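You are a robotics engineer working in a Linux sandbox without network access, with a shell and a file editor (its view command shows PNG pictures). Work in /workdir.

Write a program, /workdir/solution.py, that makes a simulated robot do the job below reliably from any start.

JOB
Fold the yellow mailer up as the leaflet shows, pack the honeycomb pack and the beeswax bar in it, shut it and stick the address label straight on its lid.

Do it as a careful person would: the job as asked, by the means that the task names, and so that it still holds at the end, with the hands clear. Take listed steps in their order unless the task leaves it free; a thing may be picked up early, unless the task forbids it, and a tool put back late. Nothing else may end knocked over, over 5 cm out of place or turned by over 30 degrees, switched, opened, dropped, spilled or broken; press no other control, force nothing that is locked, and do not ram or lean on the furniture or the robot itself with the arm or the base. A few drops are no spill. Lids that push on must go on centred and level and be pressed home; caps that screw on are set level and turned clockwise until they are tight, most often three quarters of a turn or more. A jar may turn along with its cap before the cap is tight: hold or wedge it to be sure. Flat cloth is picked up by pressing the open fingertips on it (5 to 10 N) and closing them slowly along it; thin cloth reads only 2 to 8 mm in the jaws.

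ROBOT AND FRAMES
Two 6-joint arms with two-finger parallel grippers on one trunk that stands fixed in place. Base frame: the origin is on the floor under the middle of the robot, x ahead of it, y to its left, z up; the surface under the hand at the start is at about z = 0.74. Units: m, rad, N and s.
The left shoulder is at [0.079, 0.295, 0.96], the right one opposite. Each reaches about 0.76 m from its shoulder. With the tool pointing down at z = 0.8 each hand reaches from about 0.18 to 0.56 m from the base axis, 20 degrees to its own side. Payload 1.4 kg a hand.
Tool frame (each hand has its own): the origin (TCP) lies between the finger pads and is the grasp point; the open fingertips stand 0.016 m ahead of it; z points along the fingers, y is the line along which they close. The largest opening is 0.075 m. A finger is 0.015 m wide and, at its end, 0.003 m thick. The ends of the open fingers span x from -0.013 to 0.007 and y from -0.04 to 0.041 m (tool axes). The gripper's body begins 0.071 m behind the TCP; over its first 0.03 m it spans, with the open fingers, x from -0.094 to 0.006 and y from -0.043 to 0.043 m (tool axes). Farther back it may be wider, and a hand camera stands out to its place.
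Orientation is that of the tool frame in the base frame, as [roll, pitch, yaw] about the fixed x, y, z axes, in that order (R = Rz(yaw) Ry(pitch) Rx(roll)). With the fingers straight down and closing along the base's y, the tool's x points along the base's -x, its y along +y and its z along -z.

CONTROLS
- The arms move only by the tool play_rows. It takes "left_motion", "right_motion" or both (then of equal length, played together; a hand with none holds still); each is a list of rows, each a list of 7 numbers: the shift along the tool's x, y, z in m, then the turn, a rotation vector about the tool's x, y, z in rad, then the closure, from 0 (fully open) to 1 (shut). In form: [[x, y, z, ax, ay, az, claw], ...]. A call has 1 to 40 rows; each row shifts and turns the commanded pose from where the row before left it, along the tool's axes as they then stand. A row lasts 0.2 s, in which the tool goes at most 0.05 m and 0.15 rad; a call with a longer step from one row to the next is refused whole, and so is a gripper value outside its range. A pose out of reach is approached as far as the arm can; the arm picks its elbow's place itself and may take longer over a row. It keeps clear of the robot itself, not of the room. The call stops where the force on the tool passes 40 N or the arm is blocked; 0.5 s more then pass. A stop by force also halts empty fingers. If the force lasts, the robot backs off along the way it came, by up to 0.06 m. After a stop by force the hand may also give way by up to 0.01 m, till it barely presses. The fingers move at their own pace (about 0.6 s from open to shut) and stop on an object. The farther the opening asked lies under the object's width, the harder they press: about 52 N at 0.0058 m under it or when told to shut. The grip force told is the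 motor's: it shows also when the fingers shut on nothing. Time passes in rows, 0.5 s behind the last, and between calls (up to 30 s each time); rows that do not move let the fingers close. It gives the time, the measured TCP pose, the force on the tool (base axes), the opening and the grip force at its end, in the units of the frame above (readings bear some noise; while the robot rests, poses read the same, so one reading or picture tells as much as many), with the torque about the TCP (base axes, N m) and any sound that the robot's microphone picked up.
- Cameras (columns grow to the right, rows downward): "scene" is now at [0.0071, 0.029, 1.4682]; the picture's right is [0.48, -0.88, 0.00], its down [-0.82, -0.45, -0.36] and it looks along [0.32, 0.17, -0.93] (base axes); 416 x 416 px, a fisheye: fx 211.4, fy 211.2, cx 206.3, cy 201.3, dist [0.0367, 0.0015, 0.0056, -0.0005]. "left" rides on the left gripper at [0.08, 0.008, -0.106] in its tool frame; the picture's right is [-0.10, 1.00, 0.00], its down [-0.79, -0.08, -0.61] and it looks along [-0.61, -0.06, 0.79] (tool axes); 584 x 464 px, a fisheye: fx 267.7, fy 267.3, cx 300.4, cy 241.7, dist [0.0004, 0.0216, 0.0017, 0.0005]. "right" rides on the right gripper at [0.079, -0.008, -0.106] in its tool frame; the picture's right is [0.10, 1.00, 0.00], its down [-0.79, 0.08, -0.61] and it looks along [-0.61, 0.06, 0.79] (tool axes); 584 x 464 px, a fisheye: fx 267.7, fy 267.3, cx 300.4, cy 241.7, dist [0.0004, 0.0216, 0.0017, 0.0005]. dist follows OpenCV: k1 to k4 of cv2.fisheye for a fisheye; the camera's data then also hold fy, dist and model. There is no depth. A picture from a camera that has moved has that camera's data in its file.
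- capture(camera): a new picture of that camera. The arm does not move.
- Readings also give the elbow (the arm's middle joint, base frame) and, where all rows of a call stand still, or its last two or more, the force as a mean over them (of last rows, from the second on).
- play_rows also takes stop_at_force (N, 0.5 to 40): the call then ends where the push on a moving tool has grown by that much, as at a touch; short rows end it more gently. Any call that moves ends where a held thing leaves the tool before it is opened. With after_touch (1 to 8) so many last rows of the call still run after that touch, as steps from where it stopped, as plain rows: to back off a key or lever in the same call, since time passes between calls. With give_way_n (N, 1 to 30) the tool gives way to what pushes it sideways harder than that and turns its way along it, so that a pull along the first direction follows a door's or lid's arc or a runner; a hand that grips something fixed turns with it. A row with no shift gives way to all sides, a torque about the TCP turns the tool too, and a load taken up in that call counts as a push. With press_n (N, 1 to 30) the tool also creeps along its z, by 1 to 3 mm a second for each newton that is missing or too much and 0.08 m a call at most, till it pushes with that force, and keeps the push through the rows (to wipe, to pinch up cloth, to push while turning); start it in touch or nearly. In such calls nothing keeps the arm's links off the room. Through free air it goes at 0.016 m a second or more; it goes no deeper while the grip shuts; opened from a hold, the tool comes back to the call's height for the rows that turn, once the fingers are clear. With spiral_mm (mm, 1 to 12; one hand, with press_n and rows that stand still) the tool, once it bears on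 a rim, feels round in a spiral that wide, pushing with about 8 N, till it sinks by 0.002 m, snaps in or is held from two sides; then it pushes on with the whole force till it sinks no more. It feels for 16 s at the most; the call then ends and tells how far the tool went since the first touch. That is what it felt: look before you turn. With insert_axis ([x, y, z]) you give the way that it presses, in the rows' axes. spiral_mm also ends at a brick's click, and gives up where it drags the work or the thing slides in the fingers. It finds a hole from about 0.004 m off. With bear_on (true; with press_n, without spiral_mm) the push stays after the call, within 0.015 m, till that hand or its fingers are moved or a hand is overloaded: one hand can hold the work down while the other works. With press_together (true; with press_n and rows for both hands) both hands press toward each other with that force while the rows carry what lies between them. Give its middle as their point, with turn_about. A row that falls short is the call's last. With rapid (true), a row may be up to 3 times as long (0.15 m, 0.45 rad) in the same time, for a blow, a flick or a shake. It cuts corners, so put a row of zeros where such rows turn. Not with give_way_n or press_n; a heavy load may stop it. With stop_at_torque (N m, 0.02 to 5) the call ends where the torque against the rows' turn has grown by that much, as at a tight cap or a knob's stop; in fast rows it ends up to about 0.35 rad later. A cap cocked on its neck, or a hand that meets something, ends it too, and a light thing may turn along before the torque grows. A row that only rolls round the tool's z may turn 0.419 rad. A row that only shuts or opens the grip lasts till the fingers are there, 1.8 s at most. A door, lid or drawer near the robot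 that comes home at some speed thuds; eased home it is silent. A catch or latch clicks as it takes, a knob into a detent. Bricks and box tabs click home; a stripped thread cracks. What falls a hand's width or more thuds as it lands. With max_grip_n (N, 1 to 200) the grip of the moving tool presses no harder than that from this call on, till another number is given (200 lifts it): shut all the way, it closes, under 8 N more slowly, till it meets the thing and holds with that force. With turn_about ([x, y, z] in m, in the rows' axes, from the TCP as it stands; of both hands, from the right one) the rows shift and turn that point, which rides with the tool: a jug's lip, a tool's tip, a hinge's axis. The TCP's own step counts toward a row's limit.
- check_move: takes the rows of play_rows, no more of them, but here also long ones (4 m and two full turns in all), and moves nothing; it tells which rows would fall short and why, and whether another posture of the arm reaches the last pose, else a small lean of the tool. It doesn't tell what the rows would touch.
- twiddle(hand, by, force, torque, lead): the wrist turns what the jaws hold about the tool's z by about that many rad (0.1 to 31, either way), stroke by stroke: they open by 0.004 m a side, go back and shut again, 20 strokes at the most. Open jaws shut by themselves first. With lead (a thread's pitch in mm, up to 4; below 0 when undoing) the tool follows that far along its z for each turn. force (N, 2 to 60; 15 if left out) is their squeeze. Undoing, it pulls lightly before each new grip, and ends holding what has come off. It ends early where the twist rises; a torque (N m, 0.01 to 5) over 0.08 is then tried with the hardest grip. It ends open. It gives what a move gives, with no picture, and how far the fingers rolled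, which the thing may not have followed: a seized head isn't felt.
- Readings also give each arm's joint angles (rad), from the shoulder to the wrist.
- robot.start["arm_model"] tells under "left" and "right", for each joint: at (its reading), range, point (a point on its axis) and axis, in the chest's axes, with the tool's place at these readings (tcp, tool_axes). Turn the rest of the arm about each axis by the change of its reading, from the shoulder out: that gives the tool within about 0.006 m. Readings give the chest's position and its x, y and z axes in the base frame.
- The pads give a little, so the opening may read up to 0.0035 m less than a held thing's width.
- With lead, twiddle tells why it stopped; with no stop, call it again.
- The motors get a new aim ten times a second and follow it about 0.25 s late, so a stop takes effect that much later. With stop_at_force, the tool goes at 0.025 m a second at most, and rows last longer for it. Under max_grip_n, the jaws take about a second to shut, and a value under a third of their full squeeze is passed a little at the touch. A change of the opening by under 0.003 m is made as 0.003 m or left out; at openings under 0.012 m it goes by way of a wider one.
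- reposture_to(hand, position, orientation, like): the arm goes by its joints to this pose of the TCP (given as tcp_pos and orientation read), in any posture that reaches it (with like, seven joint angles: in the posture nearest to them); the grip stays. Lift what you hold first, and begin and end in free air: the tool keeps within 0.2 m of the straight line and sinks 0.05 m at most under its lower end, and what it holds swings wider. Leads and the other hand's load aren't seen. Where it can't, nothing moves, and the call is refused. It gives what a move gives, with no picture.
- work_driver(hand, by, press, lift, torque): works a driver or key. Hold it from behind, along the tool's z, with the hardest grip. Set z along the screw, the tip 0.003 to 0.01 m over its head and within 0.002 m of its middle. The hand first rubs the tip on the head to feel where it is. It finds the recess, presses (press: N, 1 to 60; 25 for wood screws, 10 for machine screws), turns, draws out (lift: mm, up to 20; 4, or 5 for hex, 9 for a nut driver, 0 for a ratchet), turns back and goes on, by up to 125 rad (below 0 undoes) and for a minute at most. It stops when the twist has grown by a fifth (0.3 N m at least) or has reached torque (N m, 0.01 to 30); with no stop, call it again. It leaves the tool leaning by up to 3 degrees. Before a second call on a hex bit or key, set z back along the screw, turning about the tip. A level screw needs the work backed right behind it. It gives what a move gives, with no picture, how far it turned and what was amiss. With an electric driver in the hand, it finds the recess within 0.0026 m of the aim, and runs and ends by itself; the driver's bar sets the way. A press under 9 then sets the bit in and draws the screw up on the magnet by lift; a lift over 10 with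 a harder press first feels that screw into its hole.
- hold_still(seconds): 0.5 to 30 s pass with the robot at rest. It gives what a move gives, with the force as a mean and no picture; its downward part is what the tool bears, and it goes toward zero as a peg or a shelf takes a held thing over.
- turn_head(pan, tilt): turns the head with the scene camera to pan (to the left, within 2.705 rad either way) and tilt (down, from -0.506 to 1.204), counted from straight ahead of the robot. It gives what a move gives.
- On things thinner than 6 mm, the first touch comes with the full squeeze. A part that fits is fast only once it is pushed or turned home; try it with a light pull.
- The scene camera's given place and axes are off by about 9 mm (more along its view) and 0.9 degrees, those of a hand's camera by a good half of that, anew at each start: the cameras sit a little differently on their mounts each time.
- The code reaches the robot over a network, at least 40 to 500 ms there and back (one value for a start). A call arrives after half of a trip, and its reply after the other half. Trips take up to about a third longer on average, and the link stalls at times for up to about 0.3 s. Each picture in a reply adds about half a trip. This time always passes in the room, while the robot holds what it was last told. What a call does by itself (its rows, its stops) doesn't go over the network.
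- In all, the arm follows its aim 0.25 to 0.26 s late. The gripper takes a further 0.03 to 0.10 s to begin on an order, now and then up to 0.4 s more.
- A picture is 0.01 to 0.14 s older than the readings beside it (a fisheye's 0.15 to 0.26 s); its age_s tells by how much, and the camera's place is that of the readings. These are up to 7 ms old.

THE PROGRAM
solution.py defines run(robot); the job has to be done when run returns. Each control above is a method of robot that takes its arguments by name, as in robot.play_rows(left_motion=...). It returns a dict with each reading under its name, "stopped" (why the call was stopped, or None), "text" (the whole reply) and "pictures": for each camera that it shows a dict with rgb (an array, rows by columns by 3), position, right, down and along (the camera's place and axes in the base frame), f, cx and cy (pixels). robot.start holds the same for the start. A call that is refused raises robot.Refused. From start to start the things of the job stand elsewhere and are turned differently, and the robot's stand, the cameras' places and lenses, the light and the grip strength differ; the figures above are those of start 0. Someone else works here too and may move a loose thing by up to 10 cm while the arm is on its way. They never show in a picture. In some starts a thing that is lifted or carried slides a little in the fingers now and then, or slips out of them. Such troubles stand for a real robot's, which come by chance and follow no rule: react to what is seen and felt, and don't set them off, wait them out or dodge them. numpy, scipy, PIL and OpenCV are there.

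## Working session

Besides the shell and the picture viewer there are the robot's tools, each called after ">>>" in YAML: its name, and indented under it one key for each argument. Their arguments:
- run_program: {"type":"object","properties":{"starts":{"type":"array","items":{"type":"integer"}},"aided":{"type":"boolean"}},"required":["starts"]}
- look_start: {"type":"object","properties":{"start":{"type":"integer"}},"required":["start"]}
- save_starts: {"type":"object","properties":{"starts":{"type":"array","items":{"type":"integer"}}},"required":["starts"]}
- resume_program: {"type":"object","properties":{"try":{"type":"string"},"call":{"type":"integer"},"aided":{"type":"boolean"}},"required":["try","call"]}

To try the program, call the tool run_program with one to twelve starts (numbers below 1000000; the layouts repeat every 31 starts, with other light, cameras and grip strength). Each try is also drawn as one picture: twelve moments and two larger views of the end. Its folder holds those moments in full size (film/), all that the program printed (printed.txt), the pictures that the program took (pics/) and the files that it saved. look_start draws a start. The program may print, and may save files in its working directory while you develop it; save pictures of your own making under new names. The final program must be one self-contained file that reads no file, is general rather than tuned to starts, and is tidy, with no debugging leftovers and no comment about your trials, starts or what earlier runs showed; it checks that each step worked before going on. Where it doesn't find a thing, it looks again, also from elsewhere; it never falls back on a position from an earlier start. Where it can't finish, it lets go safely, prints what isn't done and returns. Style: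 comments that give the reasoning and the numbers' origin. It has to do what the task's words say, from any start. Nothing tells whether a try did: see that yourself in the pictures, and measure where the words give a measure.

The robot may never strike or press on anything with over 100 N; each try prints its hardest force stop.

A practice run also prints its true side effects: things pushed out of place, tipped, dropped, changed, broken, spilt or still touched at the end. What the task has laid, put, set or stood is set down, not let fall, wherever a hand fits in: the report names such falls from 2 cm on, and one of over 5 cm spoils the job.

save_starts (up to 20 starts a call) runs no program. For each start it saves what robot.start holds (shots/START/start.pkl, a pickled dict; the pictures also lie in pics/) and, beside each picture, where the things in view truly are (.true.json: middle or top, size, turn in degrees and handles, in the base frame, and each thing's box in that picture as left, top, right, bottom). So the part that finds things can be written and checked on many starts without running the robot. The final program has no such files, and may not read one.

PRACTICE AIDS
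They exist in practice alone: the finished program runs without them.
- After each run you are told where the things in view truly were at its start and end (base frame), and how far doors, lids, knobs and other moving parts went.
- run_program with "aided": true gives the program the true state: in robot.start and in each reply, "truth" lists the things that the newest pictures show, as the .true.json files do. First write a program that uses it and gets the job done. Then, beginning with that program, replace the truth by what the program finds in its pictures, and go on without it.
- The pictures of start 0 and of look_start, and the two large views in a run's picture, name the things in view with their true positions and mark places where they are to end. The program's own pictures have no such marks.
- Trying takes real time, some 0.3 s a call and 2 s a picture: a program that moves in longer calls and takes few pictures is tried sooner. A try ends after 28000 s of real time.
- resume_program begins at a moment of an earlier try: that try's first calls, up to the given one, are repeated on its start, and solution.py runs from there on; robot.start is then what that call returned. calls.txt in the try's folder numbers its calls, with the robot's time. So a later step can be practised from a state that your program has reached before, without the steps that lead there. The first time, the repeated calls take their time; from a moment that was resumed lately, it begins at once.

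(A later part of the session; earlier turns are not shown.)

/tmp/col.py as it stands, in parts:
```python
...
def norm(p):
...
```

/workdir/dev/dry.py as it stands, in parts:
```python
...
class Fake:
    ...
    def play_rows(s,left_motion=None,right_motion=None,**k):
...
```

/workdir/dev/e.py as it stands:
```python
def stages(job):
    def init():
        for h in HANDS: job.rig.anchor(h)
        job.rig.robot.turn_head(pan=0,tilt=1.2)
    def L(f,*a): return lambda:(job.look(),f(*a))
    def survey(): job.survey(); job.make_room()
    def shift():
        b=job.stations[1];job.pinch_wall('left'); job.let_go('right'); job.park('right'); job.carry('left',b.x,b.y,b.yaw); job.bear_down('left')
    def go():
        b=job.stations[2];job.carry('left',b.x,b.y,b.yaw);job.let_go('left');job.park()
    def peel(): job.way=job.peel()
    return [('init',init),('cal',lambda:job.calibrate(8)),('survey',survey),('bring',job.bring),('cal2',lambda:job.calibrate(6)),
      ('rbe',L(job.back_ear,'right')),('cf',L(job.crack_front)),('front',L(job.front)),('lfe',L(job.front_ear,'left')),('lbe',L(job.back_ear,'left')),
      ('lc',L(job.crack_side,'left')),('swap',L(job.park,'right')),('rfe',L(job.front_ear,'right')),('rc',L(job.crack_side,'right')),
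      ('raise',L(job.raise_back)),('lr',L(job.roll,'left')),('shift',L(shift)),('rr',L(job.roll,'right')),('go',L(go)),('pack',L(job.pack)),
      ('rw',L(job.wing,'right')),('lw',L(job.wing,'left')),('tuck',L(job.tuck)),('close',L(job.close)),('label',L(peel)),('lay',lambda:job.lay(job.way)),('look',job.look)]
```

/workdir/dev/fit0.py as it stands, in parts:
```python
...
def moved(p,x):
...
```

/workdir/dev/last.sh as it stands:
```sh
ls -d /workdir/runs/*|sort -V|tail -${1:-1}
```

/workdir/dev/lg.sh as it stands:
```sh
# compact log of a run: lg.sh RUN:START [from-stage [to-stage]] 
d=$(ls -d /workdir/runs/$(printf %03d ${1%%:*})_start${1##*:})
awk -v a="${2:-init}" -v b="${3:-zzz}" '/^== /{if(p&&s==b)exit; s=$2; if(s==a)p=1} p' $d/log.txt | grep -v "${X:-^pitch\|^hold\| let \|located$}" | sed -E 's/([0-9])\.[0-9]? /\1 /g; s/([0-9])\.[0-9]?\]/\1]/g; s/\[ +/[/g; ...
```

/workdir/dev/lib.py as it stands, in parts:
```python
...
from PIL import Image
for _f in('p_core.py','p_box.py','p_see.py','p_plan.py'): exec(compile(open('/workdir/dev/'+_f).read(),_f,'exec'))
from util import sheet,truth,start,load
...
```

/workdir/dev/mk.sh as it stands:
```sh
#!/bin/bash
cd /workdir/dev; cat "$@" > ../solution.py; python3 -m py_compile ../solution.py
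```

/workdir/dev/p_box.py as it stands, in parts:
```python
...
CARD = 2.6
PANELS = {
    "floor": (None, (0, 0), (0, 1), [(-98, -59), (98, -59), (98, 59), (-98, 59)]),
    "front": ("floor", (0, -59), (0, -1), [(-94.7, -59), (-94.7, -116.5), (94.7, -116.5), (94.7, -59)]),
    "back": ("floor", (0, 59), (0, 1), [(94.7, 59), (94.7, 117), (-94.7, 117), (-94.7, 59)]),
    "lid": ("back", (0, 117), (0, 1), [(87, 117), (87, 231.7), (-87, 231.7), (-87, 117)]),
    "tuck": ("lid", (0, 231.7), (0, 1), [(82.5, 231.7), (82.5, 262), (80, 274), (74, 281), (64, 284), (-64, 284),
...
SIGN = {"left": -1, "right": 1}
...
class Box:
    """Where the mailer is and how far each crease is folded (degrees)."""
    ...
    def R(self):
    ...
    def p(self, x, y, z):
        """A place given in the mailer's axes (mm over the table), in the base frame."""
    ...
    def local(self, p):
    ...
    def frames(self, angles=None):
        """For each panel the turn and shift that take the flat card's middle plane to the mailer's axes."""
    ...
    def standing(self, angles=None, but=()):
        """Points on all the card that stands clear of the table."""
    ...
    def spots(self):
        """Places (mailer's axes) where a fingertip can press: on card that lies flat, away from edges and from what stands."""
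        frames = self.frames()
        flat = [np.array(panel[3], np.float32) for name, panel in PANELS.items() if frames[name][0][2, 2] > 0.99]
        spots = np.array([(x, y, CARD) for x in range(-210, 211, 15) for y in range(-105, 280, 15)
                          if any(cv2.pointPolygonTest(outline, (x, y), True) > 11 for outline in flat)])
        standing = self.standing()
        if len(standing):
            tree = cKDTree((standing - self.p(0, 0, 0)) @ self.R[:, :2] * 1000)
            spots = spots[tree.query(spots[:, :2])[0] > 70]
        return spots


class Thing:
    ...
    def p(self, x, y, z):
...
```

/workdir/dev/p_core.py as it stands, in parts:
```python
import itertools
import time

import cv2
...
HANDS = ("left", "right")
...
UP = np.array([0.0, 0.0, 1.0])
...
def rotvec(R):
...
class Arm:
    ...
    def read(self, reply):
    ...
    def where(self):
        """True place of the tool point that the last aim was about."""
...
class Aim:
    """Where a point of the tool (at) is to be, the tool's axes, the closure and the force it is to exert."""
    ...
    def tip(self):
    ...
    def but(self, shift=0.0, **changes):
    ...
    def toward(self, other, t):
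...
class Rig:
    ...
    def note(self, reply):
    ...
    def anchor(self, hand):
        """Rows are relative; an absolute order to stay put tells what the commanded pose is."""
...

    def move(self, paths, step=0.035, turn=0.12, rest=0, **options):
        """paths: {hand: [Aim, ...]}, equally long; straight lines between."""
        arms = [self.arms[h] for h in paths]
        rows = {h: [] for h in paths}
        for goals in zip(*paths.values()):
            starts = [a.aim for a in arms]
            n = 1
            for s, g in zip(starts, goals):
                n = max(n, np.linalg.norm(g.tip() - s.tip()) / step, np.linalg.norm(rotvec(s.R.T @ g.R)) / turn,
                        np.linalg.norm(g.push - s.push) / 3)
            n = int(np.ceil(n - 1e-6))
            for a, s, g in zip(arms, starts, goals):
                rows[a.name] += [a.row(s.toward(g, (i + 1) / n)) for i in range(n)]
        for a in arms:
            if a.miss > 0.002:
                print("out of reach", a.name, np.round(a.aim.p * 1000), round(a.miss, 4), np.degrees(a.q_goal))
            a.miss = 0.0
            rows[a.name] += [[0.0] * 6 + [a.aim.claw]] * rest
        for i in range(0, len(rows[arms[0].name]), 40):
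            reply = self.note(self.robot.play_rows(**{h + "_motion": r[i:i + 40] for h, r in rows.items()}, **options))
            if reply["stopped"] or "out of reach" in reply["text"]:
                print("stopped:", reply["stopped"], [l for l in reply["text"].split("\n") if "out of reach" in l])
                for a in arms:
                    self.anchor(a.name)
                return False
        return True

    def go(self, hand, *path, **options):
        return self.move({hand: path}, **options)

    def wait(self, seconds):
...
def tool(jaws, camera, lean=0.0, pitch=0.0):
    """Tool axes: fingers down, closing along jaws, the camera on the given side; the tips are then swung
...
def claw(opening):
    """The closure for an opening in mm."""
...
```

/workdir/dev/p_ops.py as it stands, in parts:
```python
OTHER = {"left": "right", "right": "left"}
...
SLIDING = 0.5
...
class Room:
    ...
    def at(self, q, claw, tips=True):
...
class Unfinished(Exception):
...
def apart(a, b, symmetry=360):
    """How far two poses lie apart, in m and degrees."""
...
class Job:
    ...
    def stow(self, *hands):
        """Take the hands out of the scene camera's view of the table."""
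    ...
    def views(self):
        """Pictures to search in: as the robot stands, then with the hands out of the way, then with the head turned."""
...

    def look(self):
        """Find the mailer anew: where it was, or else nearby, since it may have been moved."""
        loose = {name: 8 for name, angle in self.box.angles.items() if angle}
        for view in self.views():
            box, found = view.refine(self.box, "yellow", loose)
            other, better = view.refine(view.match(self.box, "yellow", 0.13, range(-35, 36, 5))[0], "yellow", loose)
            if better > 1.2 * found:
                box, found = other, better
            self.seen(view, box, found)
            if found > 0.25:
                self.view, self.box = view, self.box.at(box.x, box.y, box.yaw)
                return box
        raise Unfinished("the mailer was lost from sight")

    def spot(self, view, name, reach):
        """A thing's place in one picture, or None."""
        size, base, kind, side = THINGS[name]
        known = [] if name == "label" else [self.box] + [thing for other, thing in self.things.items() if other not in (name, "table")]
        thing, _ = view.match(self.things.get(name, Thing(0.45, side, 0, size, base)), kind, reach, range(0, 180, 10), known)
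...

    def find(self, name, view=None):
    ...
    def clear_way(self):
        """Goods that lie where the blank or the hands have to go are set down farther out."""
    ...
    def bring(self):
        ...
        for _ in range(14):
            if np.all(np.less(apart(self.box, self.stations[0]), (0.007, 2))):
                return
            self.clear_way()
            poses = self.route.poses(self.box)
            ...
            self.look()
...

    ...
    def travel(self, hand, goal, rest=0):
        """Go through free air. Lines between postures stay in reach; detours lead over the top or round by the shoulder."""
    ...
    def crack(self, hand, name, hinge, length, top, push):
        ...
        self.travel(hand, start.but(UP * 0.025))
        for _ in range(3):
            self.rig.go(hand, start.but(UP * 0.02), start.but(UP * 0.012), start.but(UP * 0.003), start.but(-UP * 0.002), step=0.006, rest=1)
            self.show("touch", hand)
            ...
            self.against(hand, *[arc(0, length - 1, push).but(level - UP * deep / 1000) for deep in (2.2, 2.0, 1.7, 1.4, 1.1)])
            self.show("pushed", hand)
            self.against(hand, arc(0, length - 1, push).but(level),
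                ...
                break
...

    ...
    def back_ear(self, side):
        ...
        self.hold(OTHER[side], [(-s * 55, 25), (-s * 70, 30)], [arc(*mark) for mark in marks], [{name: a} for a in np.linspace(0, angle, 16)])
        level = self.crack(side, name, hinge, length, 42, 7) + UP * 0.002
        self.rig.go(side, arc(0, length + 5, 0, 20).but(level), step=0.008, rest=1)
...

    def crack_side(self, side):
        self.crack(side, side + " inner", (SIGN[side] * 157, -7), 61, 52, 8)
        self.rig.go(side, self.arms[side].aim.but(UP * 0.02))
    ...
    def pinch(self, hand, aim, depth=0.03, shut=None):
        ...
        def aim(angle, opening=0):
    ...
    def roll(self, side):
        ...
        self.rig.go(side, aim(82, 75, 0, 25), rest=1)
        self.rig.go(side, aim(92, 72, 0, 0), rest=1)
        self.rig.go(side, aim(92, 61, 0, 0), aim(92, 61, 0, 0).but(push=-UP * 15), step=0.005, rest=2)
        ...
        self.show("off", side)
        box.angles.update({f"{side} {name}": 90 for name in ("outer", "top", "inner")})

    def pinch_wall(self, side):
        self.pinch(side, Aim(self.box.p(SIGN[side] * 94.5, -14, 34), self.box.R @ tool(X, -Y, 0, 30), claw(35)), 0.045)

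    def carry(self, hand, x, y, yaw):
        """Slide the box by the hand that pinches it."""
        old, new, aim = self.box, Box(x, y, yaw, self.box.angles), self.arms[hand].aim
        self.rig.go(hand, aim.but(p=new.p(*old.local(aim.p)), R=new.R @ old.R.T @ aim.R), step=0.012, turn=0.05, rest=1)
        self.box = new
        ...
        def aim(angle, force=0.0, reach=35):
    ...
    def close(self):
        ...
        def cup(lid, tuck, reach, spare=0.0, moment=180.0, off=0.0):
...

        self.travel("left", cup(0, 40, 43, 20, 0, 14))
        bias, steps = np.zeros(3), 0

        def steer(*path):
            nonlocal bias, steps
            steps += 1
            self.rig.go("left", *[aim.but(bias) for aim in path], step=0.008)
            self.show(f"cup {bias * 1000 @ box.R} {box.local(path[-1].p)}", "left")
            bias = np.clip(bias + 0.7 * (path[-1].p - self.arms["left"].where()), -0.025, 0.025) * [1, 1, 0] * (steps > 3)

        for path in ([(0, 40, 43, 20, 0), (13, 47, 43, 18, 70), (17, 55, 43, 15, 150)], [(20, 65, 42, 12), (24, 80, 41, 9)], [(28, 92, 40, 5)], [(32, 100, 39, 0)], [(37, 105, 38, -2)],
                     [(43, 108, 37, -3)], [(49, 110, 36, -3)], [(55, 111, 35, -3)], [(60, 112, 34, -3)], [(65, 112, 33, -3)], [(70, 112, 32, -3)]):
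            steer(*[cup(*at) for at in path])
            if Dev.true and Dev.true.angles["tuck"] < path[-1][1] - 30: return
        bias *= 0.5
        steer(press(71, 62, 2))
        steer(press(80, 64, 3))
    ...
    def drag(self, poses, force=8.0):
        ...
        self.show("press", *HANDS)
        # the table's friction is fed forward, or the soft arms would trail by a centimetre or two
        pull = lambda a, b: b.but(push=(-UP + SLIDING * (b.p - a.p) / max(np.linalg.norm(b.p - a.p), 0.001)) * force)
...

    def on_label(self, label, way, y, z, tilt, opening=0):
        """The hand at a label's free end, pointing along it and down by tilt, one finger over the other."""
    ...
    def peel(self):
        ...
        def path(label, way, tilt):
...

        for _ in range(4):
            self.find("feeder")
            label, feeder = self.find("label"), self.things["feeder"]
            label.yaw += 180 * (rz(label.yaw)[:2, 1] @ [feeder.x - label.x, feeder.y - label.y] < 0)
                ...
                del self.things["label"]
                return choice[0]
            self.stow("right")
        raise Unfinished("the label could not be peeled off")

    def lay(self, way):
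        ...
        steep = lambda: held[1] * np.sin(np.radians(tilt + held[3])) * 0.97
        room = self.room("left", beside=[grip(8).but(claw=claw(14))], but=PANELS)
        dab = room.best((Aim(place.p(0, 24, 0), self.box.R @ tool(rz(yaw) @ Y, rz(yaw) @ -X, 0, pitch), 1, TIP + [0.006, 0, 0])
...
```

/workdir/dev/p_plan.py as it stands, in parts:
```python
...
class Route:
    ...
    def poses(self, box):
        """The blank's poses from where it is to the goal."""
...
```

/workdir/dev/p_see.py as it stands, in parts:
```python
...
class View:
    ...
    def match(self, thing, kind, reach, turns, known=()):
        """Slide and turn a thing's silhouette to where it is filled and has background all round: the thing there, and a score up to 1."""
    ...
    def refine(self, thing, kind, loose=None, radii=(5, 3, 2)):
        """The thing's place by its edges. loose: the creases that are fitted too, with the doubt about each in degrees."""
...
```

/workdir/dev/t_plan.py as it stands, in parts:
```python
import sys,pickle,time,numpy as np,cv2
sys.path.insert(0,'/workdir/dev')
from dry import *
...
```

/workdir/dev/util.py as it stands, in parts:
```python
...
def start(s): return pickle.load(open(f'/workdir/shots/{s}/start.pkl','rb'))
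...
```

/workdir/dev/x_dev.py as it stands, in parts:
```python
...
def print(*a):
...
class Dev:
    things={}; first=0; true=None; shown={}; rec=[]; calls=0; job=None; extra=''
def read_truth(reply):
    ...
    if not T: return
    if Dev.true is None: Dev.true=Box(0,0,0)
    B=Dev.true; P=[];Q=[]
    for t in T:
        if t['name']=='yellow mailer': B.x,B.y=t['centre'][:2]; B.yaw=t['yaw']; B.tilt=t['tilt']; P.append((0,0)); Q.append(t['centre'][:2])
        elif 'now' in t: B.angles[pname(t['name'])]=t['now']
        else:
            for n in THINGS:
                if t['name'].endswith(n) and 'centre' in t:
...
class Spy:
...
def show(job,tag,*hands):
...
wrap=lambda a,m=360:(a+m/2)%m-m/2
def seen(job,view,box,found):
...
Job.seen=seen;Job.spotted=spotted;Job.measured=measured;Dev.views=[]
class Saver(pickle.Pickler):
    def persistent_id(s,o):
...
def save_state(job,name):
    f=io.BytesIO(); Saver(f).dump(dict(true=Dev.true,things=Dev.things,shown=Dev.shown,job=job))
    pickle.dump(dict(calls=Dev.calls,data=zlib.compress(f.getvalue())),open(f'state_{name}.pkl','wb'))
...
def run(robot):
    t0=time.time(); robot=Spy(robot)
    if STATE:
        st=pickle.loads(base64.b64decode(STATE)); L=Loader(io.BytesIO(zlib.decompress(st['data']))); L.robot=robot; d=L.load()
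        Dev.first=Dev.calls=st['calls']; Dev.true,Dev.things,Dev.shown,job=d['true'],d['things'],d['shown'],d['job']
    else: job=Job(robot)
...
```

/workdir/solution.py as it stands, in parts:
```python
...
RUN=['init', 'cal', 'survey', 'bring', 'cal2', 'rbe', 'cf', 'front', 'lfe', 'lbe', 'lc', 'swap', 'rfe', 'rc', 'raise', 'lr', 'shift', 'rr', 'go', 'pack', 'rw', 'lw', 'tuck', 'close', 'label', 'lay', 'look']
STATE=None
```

```bash
cd /workdir/dev
python3 - <<'E'
s=open('p_core.py').read()
a=s.index('    def move(self, paths');b=s.index('    def go(self')
s=s[:a]+'''    def move(self, paths, step=0.035, turn=0.12, rest=0, tries=3, **options):
        """paths: {hand: [Aim, ...]}, equally long, with straight lines between. Tells whether all was played."""
        steps = {hand: [] for hand in paths}
        for goals in zip(*paths.values()):
            starts = [(steps[hand] or [self.arms[hand].aim])[-1] for hand in paths]
            n = max(max(1, np.linalg.norm(b.tip() - a.tip()) / step, np.linalg.norm(rotvec(a.R.T @ b.R)) / turn, np.linalg.norm(b.push - a.push) / 3)
                    for a, b in zip(starts, goals))
            for hand, a, b in zip(paths, starts, goals):
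                steps[hand] += [a.toward(b, t) for t in np.linspace(0, 1, int(np.ceil(n - 1e-6)) + 1)[1:]]
        steps = {hand: aims + aims[-1:] * rest for hand, aims in steps.items()}
        count = len(steps[hand])
        for first in range(0, count, 40):
            rows = {hand + "_motion": [self.arms[hand].row(aim) for aim in aims[first:first + 40]] for hand, aims in steps.items()}
            for hand in paths:
                a = self.arms[hand]
                if a.miss > 0.002: print("out of reach", a.name, np.round(a.aim.p * 1000), round(a.miss, 4), np.degrees(a.q_goal))
                a.miss = 0.0
            reply = self.note(self.robot.play_rows(**rows, **options))
            if reply["stopped"] or "out of reach" in reply["text"]:
                print("stopped:", reply["stopped"], [l for l in reply["text"].split("\\n") if "out of reach" in l])
                # a stop voids the commands of both arms, so a hand that was holding has to bear on again
                resting = {hand: [arm.aim] for hand, arm in self.arms.items() if hand not in paths}
                for hand in HANDS:
                    self.anchor(hand)
                if resting and tries:
                    self.move(resting, tries=0)
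                # card that springs off a finger counts as a thing lost; only a blocked moving hand is a reason to give up
                row = re.search(r"row (\\d+) \\((\\w+) hand", reply["stopped"] or "")
                if not tries or not row or (row[2] in paths and "left the tool" not in reply["stopped"]):
                    return False
                left = {hand: aims[first + int(row[1]) - 1:] for hand, aims in steps.items()}
                return self.move(left, step, turn, 0, tries - 1, **options)
        return True

'''+s[b:]
s=s.replace("import itertools\n","import itertools\nimport re\n")
open('p_core.py','w').write(s)

s=open('p_box.py').read()
a=s.index('        flat = [np.array(panel[3]');b=s.index('        standing = self.standing()\n        if len')
s=s[:a]+'''        flat = np.zeros((420, 460), np.uint8)
        for name, (*_, outline) in PANELS.items():
            if frames[name][0][2, 2] > 0.99:
                cv2.fillPoly(flat, [np.int32(outline) + [230, 125]], 1)
        inside = cv2.distanceTransform(flat, cv2.DIST_L2, 5)
        spots = np.array([(x, y, CARD) for x in range(-210, 211, 15) for y in range(-105, 280, 15) if inside[y + 125, x + 230] > 22])
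'''+s[b:]
open('p_box.py','w').write(s)

s=open('p_ops.py').read()
a=s.index('    def look(self)');b=s.index('    def spot(self')
s=s[:a]+'''    def glance(self, view=None):
        """Find the mailer anew: where it was, or else nearby, since it may have been moved. Gives it as seen, or None."""
        view, loose = view or self.eyes.view(), {name: 8 for name, angle in self.box.angles.items() if angle}
        box, found = view.refine(self.box, "yellow", loose)
        other, better = view.refine(view.match(self.box, "yellow", 0.13, range(-35, 36, 5))[0], "yellow", loose)
        if better > 1.2 * found:
            box, found = other, better
        self.seen(view, box, found)
        if found > 0.25:
            self.view, self.box = view, self.box.at(box.x, box.y, box.yaw)
            return box

    def look(self):
        if not any(self.glance(view) for view in self.views()):
            raise Unfinished("the mailer was lost from sight")

'''+s[b:]
s=s.replace('''            if np.all(np.less(apart(self.box, self.stations[0]), (0.007, 2))):
                return
            self.clear_way()''','''            if np.all(np.less(apart(self.box, self.stations[0]), (0.008, 2.5))):
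                return
            self.clear_way()''')
a=s.index("        # the table's friction is fed forward");b=s.index("    def on_label(")
s=s[:a]+'''
        def pull(a, b):
            # the table's friction is fed forward, or the soft arms would trail by a centimetre or two; the fingers bend by 4 mm more
            way = (b.p - a.p) / max(np.linalg.norm(b.p - a.p), 0.002)
            return b.but(way * 0.004, push=(SLIDING * way - UP) * force)

        self.rig.move({hand: [pull(a, b) for a, b in zip(path, path[1:])] for hand, path in paths.items()}, step=0.012, rest=1)
        self.box = goal = poses[-1]
        self.show("dragged", *HANDS)
        # the card creeps under the fingertips and falls a tenth behind; on the last stroke the hands go on by what is missing
        ends = {hand: path[-1] for hand, path in paths.items()}
        for _ in range(3 * np.all(np.less(apart(goal, self.stations[0]), (0.001, 0.1)))):
            if not self.glance() or np.all(np.less(apart(self.box, goal), (0.004, 1.2))) or np.any(np.greater(apart(self.box, goal), (0.04, 15))):
                break
            before, ends = ends, {hand: aim.but(p=goal.p(*self.box.local(aim.p))) for hand, aim in ends.items()}
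            self.rig.move({hand: [pull(before[hand], aim)] for hand, aim in ends.items()}, step=0.008, rest=1)
            self.box = goal
            self.show("steered", *HANDS)
        self.rig.move({hand: [aim.but(push=-UP * force), aim, aim.but(UP * 0.03)] for hand, aim in ends.items()})

'''+s[b:]
s=s.replace('''        for _ in range(3):
            self.rig.go(hand, start.but(UP * 0.02), start.but(UP * 0.012)''','''        for push in push * np.array([1, 1.25, 1.5]):
            self.rig.go(hand, start.but(UP * 0.02), start.but(UP * 0.012)''')
s=s.replace('self.show("pushed", hand)','self.show("pushed", hand, OTHER[hand])')
s=s.replace('(SIGN[side] * 157, -7), 61, 52, 8)','(SIGN[side] * 157, -7), 61, 52, 11)').replace("hinge, length, 42, 7)","hinge, length, 42, 8)")
s=s.replace('but=PANELS)','but=["lid", "tuck", "left wing", "right wing"])')
s=s.replace('''        for _ in range(4):
            self.find("feeder")''','''        for _ in range(4):
            self.stow()
            self.find("feeder")''').replace('''                return choice[0]
            self.stow("right")
''','''                return choice[0]
''')
s=s.replace('''        old, new, aim = self.box, Box(x, y, yaw, self.box.angles), self.arms[hand].aim
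        self.rig.go(hand, aim.but(p=new.p(*old.local(aim.p)), R=new.R @ old.R.T @ aim.R), step=0.012, turn=0.05, rest=1)''','''        old, new, aim = self.box, self.box.at(x, y, yaw), self.on_wall(hand).but(claw=1)
        self.rig.go(hand, aim, aim.but(p=new.p(*old.local(aim.p)), R=new.R @ old.R.T @ aim.R), step=0.012, turn=0.05, rest=1)''')
s=s.replace('''    def pinch_wall(self, side):
        self.pinch(side, Aim(self.box.p(SIGN[side] * 94.5, -14, 34), self.box.R @ tool(X, -Y, 0, 30), claw(35)), 0.045)
''','''    def on_wall(self, side):
        return Aim(self.box.p(SIGN[side] * 94.5, -14, 34), self.box.R @ tool(X, -Y, 0, 30), claw(35))

    def pinch_wall(self, side):
        self.pinch(side, self.on_wall(side), 0.045)
''')
a=s.index("        self.rig.go(side, aim(92, 72, 0, 0), rest=1)");b=s.index('        box.angles.update({f"{side} {name}": 90')
s=s[:a]+'''        # the fingertips' long edge goes across the wall's top and presses its high inner edge down
        top = Aim(box.p(s * 92, -10, 61), box.R @ tool(Y, s * X), 1)
        self.rig.go(side, top.but(UP * 0.012), rest=1)
        self.rig.go(side, top, top.but(push=-UP * 15), step=0.005, rest=2)
        self.show("pressed", side)
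        self.rig.go(side, top, top.but(UP * 0.015))
        self.show("off", side)
'''+s[b:]
open('p_ops.py','w').write(s)

s=open('x_dev.py').read()
s=s.replace("things={}; first=0;","gauge=(0j,1+0j); things={}; first=0;")
s=s.replace('''    if Dev.true is None: Dev.true=Box(0,0,0)
''','''    if Dev.true is None: Dev.true=Box(0,0,0)
    T=[dict(t) for t in T]
    for t in T:
        for k in('centre','pivot'):
            if k in t: c=Dev.gauge[0]+Dev.gauge[1]*complex(*t[k][:2]); t[k]=[round(c.real,4),round(c.imag,4),t[k][2]]
        if 'yaw' in t: t['yaw']=round(t['yaw']+np.degrees(np.angle(Dev.gauge[1])),1)
''')
s=s.replace("class Saver(",'''_cal=Job.calibrate
def calibrate(job,count):
    _cal(job,count);B=Dev.true;print('  cal',len(job.eyes.sights),'res',np.sqrt(np.mean(job.eyes.res**2)).round(2),'worst',np.sqrt(np.mean(job.eyes.res**2,1)).max().round(2))
    if B:
        r=np.exp(1j*np.radians(job.box.yaw-B.yaw));o=complex(job.box.x,job.box.y)-r*complex(B.x,B.y);print('  gauge',round((job.box.x-B.x)*1000,1),round((job.box.y-B.y)*1000,1),round(wrap(job.box.yaw-B.yaw),1))
        Dev.gauge=(o+r*Dev.gauge[0],r*Dev.gauge[1]);Dev.things={};job.rig.wait(0.5)
Job.calibrate=calibrate
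class Saver(''')
s=s.replace("dump(dict(true=Dev.true,","dump(dict(gauge=Dev.gauge,true=Dev.true,")
s=s.replace("        st=pickle.loads(base64.b64decode(STATE));","        RUN,st=STATE[min(STATE,key=lambda t:abs(t-robot.start['time']))]; st=pickle.loads(base64.b64decode(st));")
s=s.replace("    t0=time.time(); robot=Spy(robot)\n","    global RUN\n    t0=time.time(); robot=Spy(robot)\n")
s=s.replace("Dev.first=Dev.calls=st['calls'];","Dev.gauge=d.get('gauge',Dev.gauge); Dev.first=Dev.calls=st['calls'];")
s=s.replace("    if STATE:\n","    if STATE and robot.start['time']>0:\n")
open('x_dev.py','w').write(s)
E
cat > mk.py <<'E'
"""mk.py FROM TO [RUN:START:FROM:TO ...] : dev solution; fresh starts run stages FROM..TO, resumed tries run their own"""
import sys,re,glob,base64,pickle,os
os.chdir('/workdir/dev')
src=''.join(open(f).read() for f in('p_core.py','p_box.py','p_see.py','p_plan.py','p_ops.py','x_dev.py','e.py'))
names=re.findall(r"\('(\w+)',",src[src.rindex('return [('):])
span=lambda a,b:names[names.index(a):names.index(b)+1]
S={}
for arg in sys.argv[3:]:
    r,s,a,b=arg.split(':');d=f'/workdir/runs/{int(r):03d}_start{s}';raw=open(f'{d}/state_{a}.pkl','rb').read()
    t=float(re.search(rf'^== {a} (\S+)',open(d+'/log.txt').read(),re.M)[1]);S[t]=(span(a,b),base64.b64encode(raw).decode())
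    print('resume',os.path.basename(d),'call',pickle.loads(raw)['calls'],'time',t)
open('../solution.py','w').write(src+f'\nRUN={span(*sys.argv[1:3])}\nSTATE={S!r}\n')
E
sed -n '/def close/,/def drag/p' p_ops.py | head -5; awk '/^== /{s=$2} s~/^(close)$/' ../runs/045_start23/log.txt | cut -c1-170 | sed -E 's/([0-9])\.[0-9]? /\1 /g; s/([0-9])\.[0-9]?\]/\1]/g; s/\[ +/[/g; s/ +/ /g; s/ \]/]/g'
```

```text
    def close(self):
        box, lean = self.box, 12

        def cup(lid, tuck, reach, spare=0.0, moment=180.0, off=0.0):
            p, _ = box.on("tuck", (-25, 231.7 + reach, -CARD / 2 - off), {"lid": lid, "tuck": tuck})
== close 500 226 0
-1 located
1 cup [0 0 0] [-25 -13 184] l:[-25 -12 183] lag[-0 1 -1] F[1 4 3] lid=15 tuck=58
2 cup [0 0 0] [-25 -26 156] l:[-26 -30 155] lag[-1 -4 -0] F[2 2 4] lid=24 tuck=78
3 cup [0 0 0] [-25 -29 142] l:[-27 -35 142] lag[-2 -6 -0] F[0 0 4] lid=29 tuck=86
4 cup [0 0 0] [-25 -30 132] l:[-28 -39 131] lag[-3 -8 -0] F[1 1 6] w42 g2 lid=33 tuck=93
5 cup [2 5 0] [-25 -33 122] l:[-27 -39 122] lag[-5 -12 0] F[-0 -3 6] w40 g2 lid=39 tuck=98
6 cup [4 10 0] [-25 -37 112] l:[-27 -41 110] lag[-6 -14 -1] F[-0 -2 4] lid=46 tuck=105
7 cup [6 12 0] [-25 -41 102] l:[-26 -42 100] lag[-7 -14 -1] F[-1 -2 7] w41 g3 lid=50 tuck=113
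8 cup [7 13 0] [-25 -44 92] l:[-26 -44 91] lag[-8 -13 -0] F[-1 -2 7] w41 g3 lid=56 tuck=118
9 cup [7 13 0] [-25 -45 83] l:[-26 -47 82] lag[-9 -15 -1] F[-1 -4 7] w45 g3 lid=64 tuck=112
10 cup [8 15 0] [-25 -47 75] l:[-26 -51 73] lag[-10 -18 -1] F[-1 -4 7] w49 g3 lid=72 tuck=106
11 cup [10 17 0] [-25 -48 67] l:[-25 -51 64] lag[-10 -20 -2] F[-2 -7 4] w53 g3 M(1,4,-1) lid=80 tuck=97
12 cup [5 9 0] [-25 1 81] l:[-21 9 80] lag[-1 -1 -0] F[-2 -2 0] M(1,4,-1)
13 cup [2 3 0] [-25 -3 72] l:[-24 -0 70] lag[-2 -0 -1] F[1 3 1] M(1,4,-1)
14 home l:[-25 -4 60] lag[0 2 -0] F[-0 3 3] w72 g2 M(1,3,-1) lid=88 tuck=92
15 shut l:[-26 -4 95] lag[-1 1 -0] F[0 0 -1] M(1,3,-1)
18 parked M(1,3,-1)
```

```bash
cd /workdir/dev; python3 - <<'E'
s=open('p_ops.py').read()
a=s.index("        self.travel(\"left\", cup(0, 40, 43, 20, 0, 14))");b=s.index("        bias *= 0.5\n")
s=s[:a]+'''        self.travel("left", cup(0, 40, 43, 20, 0, 14))
        bias = np.zeros(3)

        def steer(*path, gain=0.8):
            nonlocal bias
            self.rig.go("left", *[aim.but(bias) for aim in path], step=0.008)
            self.show(f"cup {bias * 1000 @ box.R} {box.local(path[-1].p)}", "left")
            bias = np.clip(bias + gain * (path[-1].p - self.arms["left"].where()), -0.035, 0.035) * [1, 1, 0]

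        steer(*[cup(*at) for at in ((0, 40, 43, 20, 0), (13, 47, 43, 18, 70), (17, 55, 43, 15, 150), (20, 65, 42, 12), (24, 80, 41, 9), (28, 92, 40, 5))], gain=0)
        for at in ((32, 100, 39, 0), (37, 106, 38, -2), (42, 112, 37, -3), (46, 117, 36, -3), (50, 120, 35, -3), (53, 120, 35, -3), (59, 120, 34, -3), (65, 118, 33, -3), (70, 114, 32, -3)):
            steer(cup(*at))
'''+s[b:]
open('p_ops.py','w').write(s)
E
python3 mk.py init look 50:5:close:look 50:6:lc:rr 50:19:lr:go
```

```text
resume 050_start5 call 351 time 739.8
resume 050_start6 call 233 time 512.7
resume 050_start19 call 223 time 494.4
```

>>> resume_program:
  try: "050_start5"
  call: 351
  aided: true

```text
start 5: the program ran to its end; ended at 876 s after 66 calls; force stops 1, the hardest at 40 N; side effects: none; picture: runs/051_start5/film.png
truly, at the start (base frame, m): yellow mailer middle [0.462, 0.065, 0.741], turned 159.0 degrees; honeycomb pack middle [0.324, 0.332, 0.753], turned 130.0 degrees; yellow mailer inside top [0.46, 0.061, 0.743], turned 159.0 degrees; beeswax bar middle [0.475, 0.266, 0.75], turned 71.0 degrees; address label middle [0.432, -0.396, 0.815], turned -102.0 degrees; yellow mailer right lid wing middle [0.298, -0.06, 0.741], turned to 0.0 degrees (shut 90.0, open 0.0); yellow mailer lid middle [0.399, -0.098, 0.741], turned to -0.0 degrees (shut 90.0, open 0.0); yellow mailer tuck flap middle [0.37, -0.175, 0.741], turned to -0.0 degrees (shut 90.0, open 0.0); yellow mailer right back ear middle [0.318, 0.027, 0.741], turned to 0.0 degrees (shut 90.0, open 0.0); yellow mailer back wall middle [0.43, -0.017, 0.741], turned to -0.0 degrees (shut 90.0, open 0.0); yellow mailer left lid wing middle [0.5, -0.138, 0.741], turned to 0.0 degrees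 (shut 90.0, open 0.0); yellow mailer right outer wall middle [0.343, 0.111, 0.741], turned to -0.0 degrees (shut 90.0, open 0.0); yellow mailer right wall top middle [0.312, 0.122, 0.741], turned to 0.0 degrees (shut 90.0, open 0.0); yellow mailer left back ear middle [0.544, -0.059, 0.741], turned to 0.0 degrees (shut 90.0, open 0.0); yellow mailer right inner wall middle [0.283, 0.134, 0.741], turned to 0.0 degrees (shut 90.0, open 0.0); yellow mailer left outer wall middle [0.581, 0.019, 0.741], turned to -0.0 degrees (shut 90.0, open 0.0)
truly, at the end (base frame, m): yellow mailer middle [0.364, 0.081, 0.741], turned -107.0 degrees; address label middle [0.439, -0.396, 0.815], turned -93.0 degrees; label feeder middle [0.474, -0.404, 0.777], turned -102.0 degrees; suction nozzle middle [0.4, 0.816, 0.765], turned -90.0 degrees; yellow mailer left lid wing middle [0.387, 0.163, 0.816], turned to 95.9 degrees (shut 90.0, open 0.0); yellow mailer left wall top middle [0.392, 0.172, 0.8], turned to 83.1 degrees (shut 90.0, open 0.0); yellow mailer left outer wall middle [0.393, 0.175, 0.771], turned to 89.6 degrees (shut 90.0, open 0.0); yellow mailer left inner wall middle [0.391, 0.168, 0.772], turned to 96.1 degrees (shut 90.0, open 0.0)
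truly, parts that move: yellow mailer right lid wing turns from 90 (shut) to 0 (open) degrees: 0 at the start, 0 to 162.5 on the way, 94.2 at the end; yellow mailer lid turns from 90 (shut) to 0 (open) degrees: -0 at the start, -0.9 to 86.1 on the way, 53.6 at the end; yellow mailer tuck flap turns from 90 (shut) to 0 (open) degrees: -0 at the start, -0 to 103.1 on the way, 48.3 at the end; yellow mailer right back ear turns from 90 (shut) to 0 (open) degrees: 0 at the start, 0 to 155 on the way, 89.5 at the end; yellow mailer back wall turns from 90 (shut) to 0 (open) degrees: -0 at the start, -2.1 to 91.3 on the way, 90.9 at the end; yellow mailer left lid wing turns from 90 (shut) to 0 (open) degrees: 0 at the start, 0 to 165.5 on the way, 95.9 at the end; yellow mailer right outer wall turns from 90 (shut) to 0 (open) degrees: -0 at the start, -0 to 90.4 on the way, 89.6 at the end; yellow mailer right wall top turns from 90 (shut) to 0 (open) degrees: 0 at the start, 0 to 99 on the way, 82.5 at the end
```

>>> resume_program:
  try: "050_start6"
  call: 233
  aided: true

```text
start 6: the program ran to its end; ended at 737 s after 93 calls; force stops 0; side effects: hp mailer left side is still touched; hp mailer left inner is still touched; picture: runs/052_start6/film.png
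truly, at the start (base frame, m): yellow mailer middle [0.455, 0.0, 0.741], turned 50.0 degrees; honeycomb pack middle [0.476, 0.297, 0.753], turned 178.0 degrees; yellow mailer inside top [0.452, 0.003, 0.743], turned 50.0 degrees; beeswax bar middle [0.348, 0.326, 0.75], turned -1.0 degrees; address label middle [0.408, -0.382, 0.815], turned -119.0 degrees; yellow mailer right lid wing middle [0.391, 0.197, 0.741], turned to 0.0 degrees (shut 90.0, open 0.0); yellow mailer tuck flap middle [0.259, 0.167, 0.741], turned to -0.0 degrees (shut 90.0, open 0.0); yellow mailer lid middle [0.322, 0.113, 0.741], turned to -0.0 degrees (shut 90.0, open 0.0); yellow mailer left back ear middle [0.311, -0.036, 0.741], turned to 0.0 degrees (shut 90.0, open 0.0); yellow mailer left inner wall middle [0.331, -0.146, 0.741], turned to 0.0 degrees (shut 90.0, open 0.0); yellow mailer left wall top middle [0.352, -0.122, 0.741], turned to 0.0 degrees (shut 90.0, open 0.0); yellow mailer left lid wing middle [0.251, 0.031, 0.741], turned to 0.0 degrees (shut 90.0, open 0.0); yellow mailer left outer wall middle [0.373, -0.097, 0.741], turned to -0.0 degrees (shut 90.0, open 0.0); yellow mailer right back ear middle [0.467, 0.149, 0.741], turned to 0.0 degrees (shut 90.0, open 0.0); yellow mailer back wall middle [0.388, 0.057, 0.741], turned to -0.0 degrees (shut 90.0, open 0.0); yellow mailer left front ear middle [0.443, -0.148, 0.741], turned to -0.0 degrees (shut 90.0, open 0.0)
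truly, at the end (base frame, m): yellow mailer middle [0.416, 0.025, 0.741], turned -91.0 degrees; honeycomb pack middle [0.476, 0.297, 0.753], turned 178.0 degrees; yellow mailer inside top [0.42, 0.025, 0.743], turned -91.0 degrees; beeswax bar middle [0.348, 0.326, 0.75], turned -1.0 degrees; address label middle [0.408, -0.382, 0.815], turned -119.0 degrees; yellow mailer left wall top middle [0.417, 0.119, 0.8], turned to 80.8 degrees (shut 90.0, open 0.0); yellow mailer left front ear middle [0.385, 0.12, 0.769], turned to 89.9 degrees (shut 90.0, open 0.0); yellow mailer left inner wall middle [0.417, 0.117, 0.772], turned to 99.6 degrees (shut 90.0, open 0.0); yellow mailer left outer wall middle [0.417, 0.123, 0.771], turned to 90.4 degrees (shut 90.0, open 0.0); yellow mailer left back ear middle [0.451, 0.12, 0.77], turned to 90.0 degrees (shut 90.0, open 0.0); yellow mailer right front ear middle [0.383, -0.07, 0.769], turned to 89.9 degrees (shut 90.0, open 0.0); yellow mailer right back ear middle [0.449, -0.07, 0.77], turned to 90.9 degrees (shut 90.0, open 0.0); yellow mailer right lid wing middle [0.48, -0.084, 0.858], turned to 0.2 degrees (shut 90.0, open 0.0); yellow mailer right outer wall middle [0.415, -0.102, 0.742], turned to 0.3 degrees (shut 90.0, open 0.0); yellow mailer front wall middle [0.358, 0.026, 0.77], turned to 91.2 degrees (shut 90.0, open 0.0); yellow mailer left lid wing middle [0.482, 0.133, 0.858], turned to 0.2 degrees (shut 90.0, open 0.0)
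truly, parts that move: yellow mailer right lid wing turns from 90 (shut) to 0 (open) degrees: 0 at the start, 0 to 0.3 on the way, 0.2 at the end; yellow mailer tuck flap turns from 90 (shut) to 0 (open) degrees: -0 at the start, -0 to 0.4 on the way, 0.3 at the end; yellow mailer lid turns from 90 (shut) to 0 (open) degrees: -0 at the start, -1.4 to 0.1 on the way, -1.3 at the end; yellow mailer left back ear turns from 90 (shut) to 0 (open) degrees: 0 at the start, 0 to 151 on the way, 90 at the end; yellow mailer left inner wall turns from 90 (shut) to 0 (open) degrees: 0 at the start, -0.1 to 110 on the way, 99.6 at the end; yellow mailer left wall top turns from 90 (shut) to 0 (open) degrees: 0 at the start, -0.2 to 98 on the way, 80.8 at the end; yellow mailer left lid wing turns from 90 (shut) to 0 (open) degrees: 0 at the start, 0 to 0.3 on the way, 0.2 at the end; yellow mailer left outer wall turns from 90 (shut) to 0 (open) degrees: -0 at the start, -0 to 90.4 on the way, 90.4 at the end
```

```bash
cd /workdir/dev; ./last.sh 3
```

```text
/workdir/runs/050_start23
/workdir/runs/051_start5
/workdir/runs/052_start6
```

```bash
cd /workdir/dev; ./lg.sh 51:5 close; X="^pitch\|^hold\| let \|look" ./lg.sh 52:6 lc | grep -v " ear \| up \|pinched"
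```

```text
== close 739 351 0
 look (389,78,-91) err(3.1,2.6,-0.8) found0.72 moved(-5,-4,1) Lt93/83 Rt95/82
1 cup [0 0 0] [-25 -30 141] l:[-27 -36 139] lag[-2 -6 -2] F[0 -0 4] M(-3,-4,1) lid=29 tuck=86
2 cup [0 0 0] [-25 -31 131] l:[-27 -41 128] lag[-2 -9 -2] F[3 1 5] w43 g2 M(-3,-4,1) lid=36 tuck=89
 >> stopped in row 2 (left hand): the held thing left the tool; the commanded pose is now the measured one
stopped: stopped in row 2 (left hand): the held thing left the tool; the commanded pose is now the measured one []
7 cup [2 7 0] [-25 -33 121] l:[-27 -44 117] lag[-5 -18 -3] F[-2 -4 2] w40 g1 M(-3,-3,1) lid=45
8 cup [4 16 0] [-25 -35 111] l:[-27 -41 107] lag[-7 -22 -4] F[-2 -6 4] w38 g3 M(-3,-2,1) lid=50 tuck=100
 >> stopped in row 2 (left hand): the held thing left the tool; the commanded pose is now the measured one
stopped: stopped in row 2 (left hand): the held thing left the tool; the commanded pose is now the measured one []
 >> stopped (left hand): the held thing left the tool; the commanded pose is now the measured one
 MOVED pack [0.394, 0.107, 0.756] 178 -> [0.402, 0.105, 0.756] 174 0
 MOVED bar [0.397, 0.036, 0.753] 178 -> [0.401, 0.033, 0.753] 175 0
13 cup [6 21 0] [-25 -35 104] l:[-28 -36 100] lag[-9 -22 -4] F[-0 -3 3] w35 g2 M(-2,6,-4) lid=58 tuck=94
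14 cup [9 22 0] [-25 -36 98] l:[-27 -38 95] lag[-11 -24 -3] F[-0 -2 7] w36 g3 M(-2,7,-4) lid=62 tuck=90
15 cup [11 24 0] [-25 -38 93] l:[-27 -39 89] lag[-13 -25 -3] F[-3 -5 5] w39 g2 M(-1,7,-4) lid=65 tuck=88
 MOVED pack [0.403, 0.104, 0.756] 174 -> [0.408, 0.103, 0.756] 172 0
16 cup [13 25 0] [-25 -41 84] l:[-25 -38 80] lag[-13 -22 -3] F[-1 -3 4] w42 g2 M(0,11,-6) lid=71 tuck=84
17 cup [13 23 0] [-25 -44 74] l:[-24 -42 70] lag[-13 -20 -3] F[-2 -3 4] w47 g3 M(1,12,-7) lid=76 tuck=77
18 cup [13 21 0] [-25 -47 66] l:[-23 -45 63] lag[-11 -18 -2] F[-1 -2 3] M(0,12,-7) lid=80 tuck=70
19 cup [6 9 0] [-25 0 80] l:[-20 13 81] lag[-1 2 0] F[-1 -3 0] M(0,12,-7) lid=69 tuck=59
20 cup [2 -0 0] [-25 -3 71] l:[-20 3 72] lag[2 7 1] F[2 5 0] M(1,11,-6) lid=78 tuck=56
21 home l:[-23 -3 61] lag[1 3 1] F[1 2 5] M(0,11,-6) lid=86 tuck=51
22 shut l:[-24 -2 96] lag[0 4 0] F[0 1 -1] M(0,11,-6) lid=63
25 parked M(-0,12,-7) lid=49
== label 782 378 49
 look (404,75,-98) err(6.3,2.7,0.2) found0.94 moved(-0,12,-7) lid89/49 tuck88/52 Lt91/83 Rt93/82
 spot scene feeder (475,-410,78) score0.65 found1.00 err(0.5,-5.6,-0.3)
 spot scene label (428,-400,78) score0.83 found1.00 err(-3.8,-3.7,0.1)
peel (1, 45)
 spot right label (431,-402,259) score0.86 found0.96 err(-1.1,-5.8,0.6)
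29 at r:[461 61 80] lag[0 -1 -0] F[-1 -1 2] M(-6,-2,-0)
30 shut r:[461 60 78] lag[0 -2 -2] F[-0 -0 1] M(-6,-2,-0)
stopped: stopped in row 2 (right hand): the force on the tool passed its limit at 40 N (the readings are from after the stop); the commanded pose is now the measured one []
34 shut r:[463 63 84] lag[0 -0 -0] F[0 -1 -0] w0 g46 M(-6,-2,-0)
35 peeled r:[460 52 164] lag[0 -0 -0] F[0 0 -2] w0 g46 M(-6,-2,-0)
== lay 805 392 67
tight travel right lay 0.53 0.91
 held [0 66 0 4] found0.00 [414 44 843] ([0.439, -0.396, 0.815], (-93.0), 0)
38 laid r:[21 -21 74] lag[0 3 3] F[1 1 2] w0 g46 M(-6,-3,-0) lid=79
40 dab l:[18 22 58] lag[-2 -1 -2] F[-0 -0 12] w0 g44 M(-6,-3,-0) lid=86 tuck=49
42 back r:[20 -60 73] lag[-0 1 -3] F[-4 1 -1] M(-6,-3,-0)
45 dab l:[20 12 59] lag[-0 2 -1] F[-0 -1 9] w0 g44 M(-6,-10,-2)
47 dab l:[20 -0 59] lag[-0 2 -2] F[-1 -1 9] w0 g44 M(-6,-19,-4)
49 dab l:[20 -12 59] lag[-0 2 -1] F[0 1 7] w0 g44 M(-6,-29,-6)
51 dab l:[19 -22 60] lag[-1 3 -1] F[0 0 7] w0 g44 M(-7,-38,-8)
53 dab l:[19 -31 60] lag[-1 3 -1] F[1 2 8] w0 g44 M(-7,-43,-10)
55 dab l:[11 26 52] lag[-9 -8 -8] F[0 0 1] w0 g44 M(-7,-43,-10) lid=54
== look 875 416 134
 look (364,81,-107) err(4.0,5.5,-0.9) found0.81 moved(-7,-43,-9) lid89/54 tuck89/48 Rt93/82
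== DONE 875 417 135
== lc 512 233 0
1 touch l:[-226 -8 -0] lag[-2 -1 1] F[0 0 2] M(8,13,-0)
2 pushed l:[-211 -7 0] lag[5 -0 2] F[-12 -2 -0] w31 g6 r:[44 23 0] lag[-10 -1 -2] F[6 1 13] M(9,13,-0)
3 cracked l:[-191 -7 46] lag[3 0 -5] F[-6 -0 1] w30 g2 M(9,13,-0) Lt=18 Li=35
== swap 526 240 21
== rfe 532 243 30
9 hold l:[-47 14 -4] lag[-7 -7 -7] F[-0 -1 18] w0 g40 M(8,12,-0)
== rc 574 256 87
21 touch r:[224 -6 0] lag[0 0 2] F[0 -1 4] M(8,13,-0)
22 pushed r:[195 -7 2] lag[-21 -0 3] F[4 -2 0] w30 g3 l:[-35 6 -1] lag[4 -16 -4] F[-1 -0 9] M(-11,14,-1)
23 cracked r:[176 -0 48] lag[-18 6 -4] F[-0 0 -1] M(-12,14,-1)
25 touch r:[223 -6 -0] lag[-0 0 1] F[0 -3 6] M(-12,14,-1)
26 pushed r:[183 -7 3] lag[-33 -0 5] F[4 1 0] w30 g1 l:[-33 3 -1] lag[6 -19 -3] F[-2 -0 7] M(-24,15,-1)
27 cracked r:[168 1 47] lag[-26 8 -5] F[0 0 -1] M(-24,15,-1)
29 touch r:[222 -6 -0] lag[-1 0 2] F[-0 -0 5] M(-24,15,-1)
30 pushed r:[162 -5 9] lag[-54 1 10] F[-0 2 -1] l:[-30 1 0] lag[9 -21 -2] F[-0 -1 5] M(-24,15,-1)
31 cracked r:[163 3 49] lag[-31 10 -4] F[0 1 -0] M(-24,15,-1)
== raise 607 271 123
48 bear r:[91 19 32] lag[-3 -3 -3] F[2 -4 13] w2 g51 M(5,14,-0) Rbe=90
== lr 643 287 158
50 beside l:[-227 -16 8] lag[-0 -2 1] F[0 -2 2] M(8,13,0)
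51 (178, 47) l:[-183 -14 45] lag[-5 -0 -1] F[-3 -0 -1] M(8,13,0) Lo=8 Lt=18 Li=36
52 (78, 78) l:[-79 -15 82] lag[-1 -1 4] F[-2 -2 3] M(8,13,0) Lo=90 Lt=15 Li=29
53 (73, 15) l:[-72 -10 19] lag[0 3 4] F[-0 -1 5] w26 g1 M(8,13,1) Lt=98 Li=58
54 shut l:[-93 -10 15] lag[0 4 5] F[3 0 7] w8 g51 M(10,14,0) Lt=70 Li=110
55 eased l:[-93 -9 15] lag[0 4 5] F[2 0 5] w9 g9 M(10,14,0) Lt=73 Li=107
 >> heard: click, click
56 wiped l:[-95 -4 6] lag[-0 9 2] F[2 -2 5] w9 g4 M(10,14,0) Lt=81 Li=100
58 open l:[-83 -15 8] lag[-1 -1 1] F[1 1 -2] M(11,12,2) tilt1 Rbe=92
61 pressed l:[-82 -1 58] lag[9 8 -2] F[-2 -0 9] M(11,12,2)
62 off l:[-94 -12 74] lag[-2 -2 -1] F[-0 1 -1] M(11,12,2)
== shift 680 302 206
69 carried l:[-93 -12 37] lag[1 1 3] F[3 2 3] w8 g50 M(11,17,-1) tilt1
70 bear l:[-92 -16 35] lag[2 -2 1] F[-2 -1 10] w8 g51 M(10,16,-0)
== rr 700 311 233
72 beside r:[225 -14 6] lag[-1 -0 -0] F[1 -0 2] M(7,13,-0)
73 (178, 47) r:[177 -14 45] lag[-0 -0 -1] F[0 3 -2] M(7,13,-0)
74 (78, 78) r:[78 -15 77] lag[0 -1 -0] F[1 -3 2] M(7,13,-1)
75 (73, 15) r:[71 -14 15] lag[-1 -0 0] F[0 -1 2] M(7,13,-1)
76 shut r:[94 -14 10] lag[-0 -0 0] F[-3 0 4] w2 g51 M(7,13,-0)
77 eased r:[94 -14 10] lag[-0 -0 0] F[0 -2 1] w2 g9 M(7,13,-0)
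78 wiped r:[95 -8 3] lag[1 5 -0] F[0 -6 9] w2 g8 M(7,13,-0) front=91
80 open r:[82 -13 5] lag[0 0 -1] F[-0 -0 -2] M(7,12,-1)
83 pressed r:[86 -12 49] lag[-5 -2 -11] F[0 -1 1] M(7,12,-1)
84 off r:[91 -11 74] lag[-0 -1 -1] F[0 0 -1] M(7,13,-1)
FAILED [('right inner', 0.3)]
```

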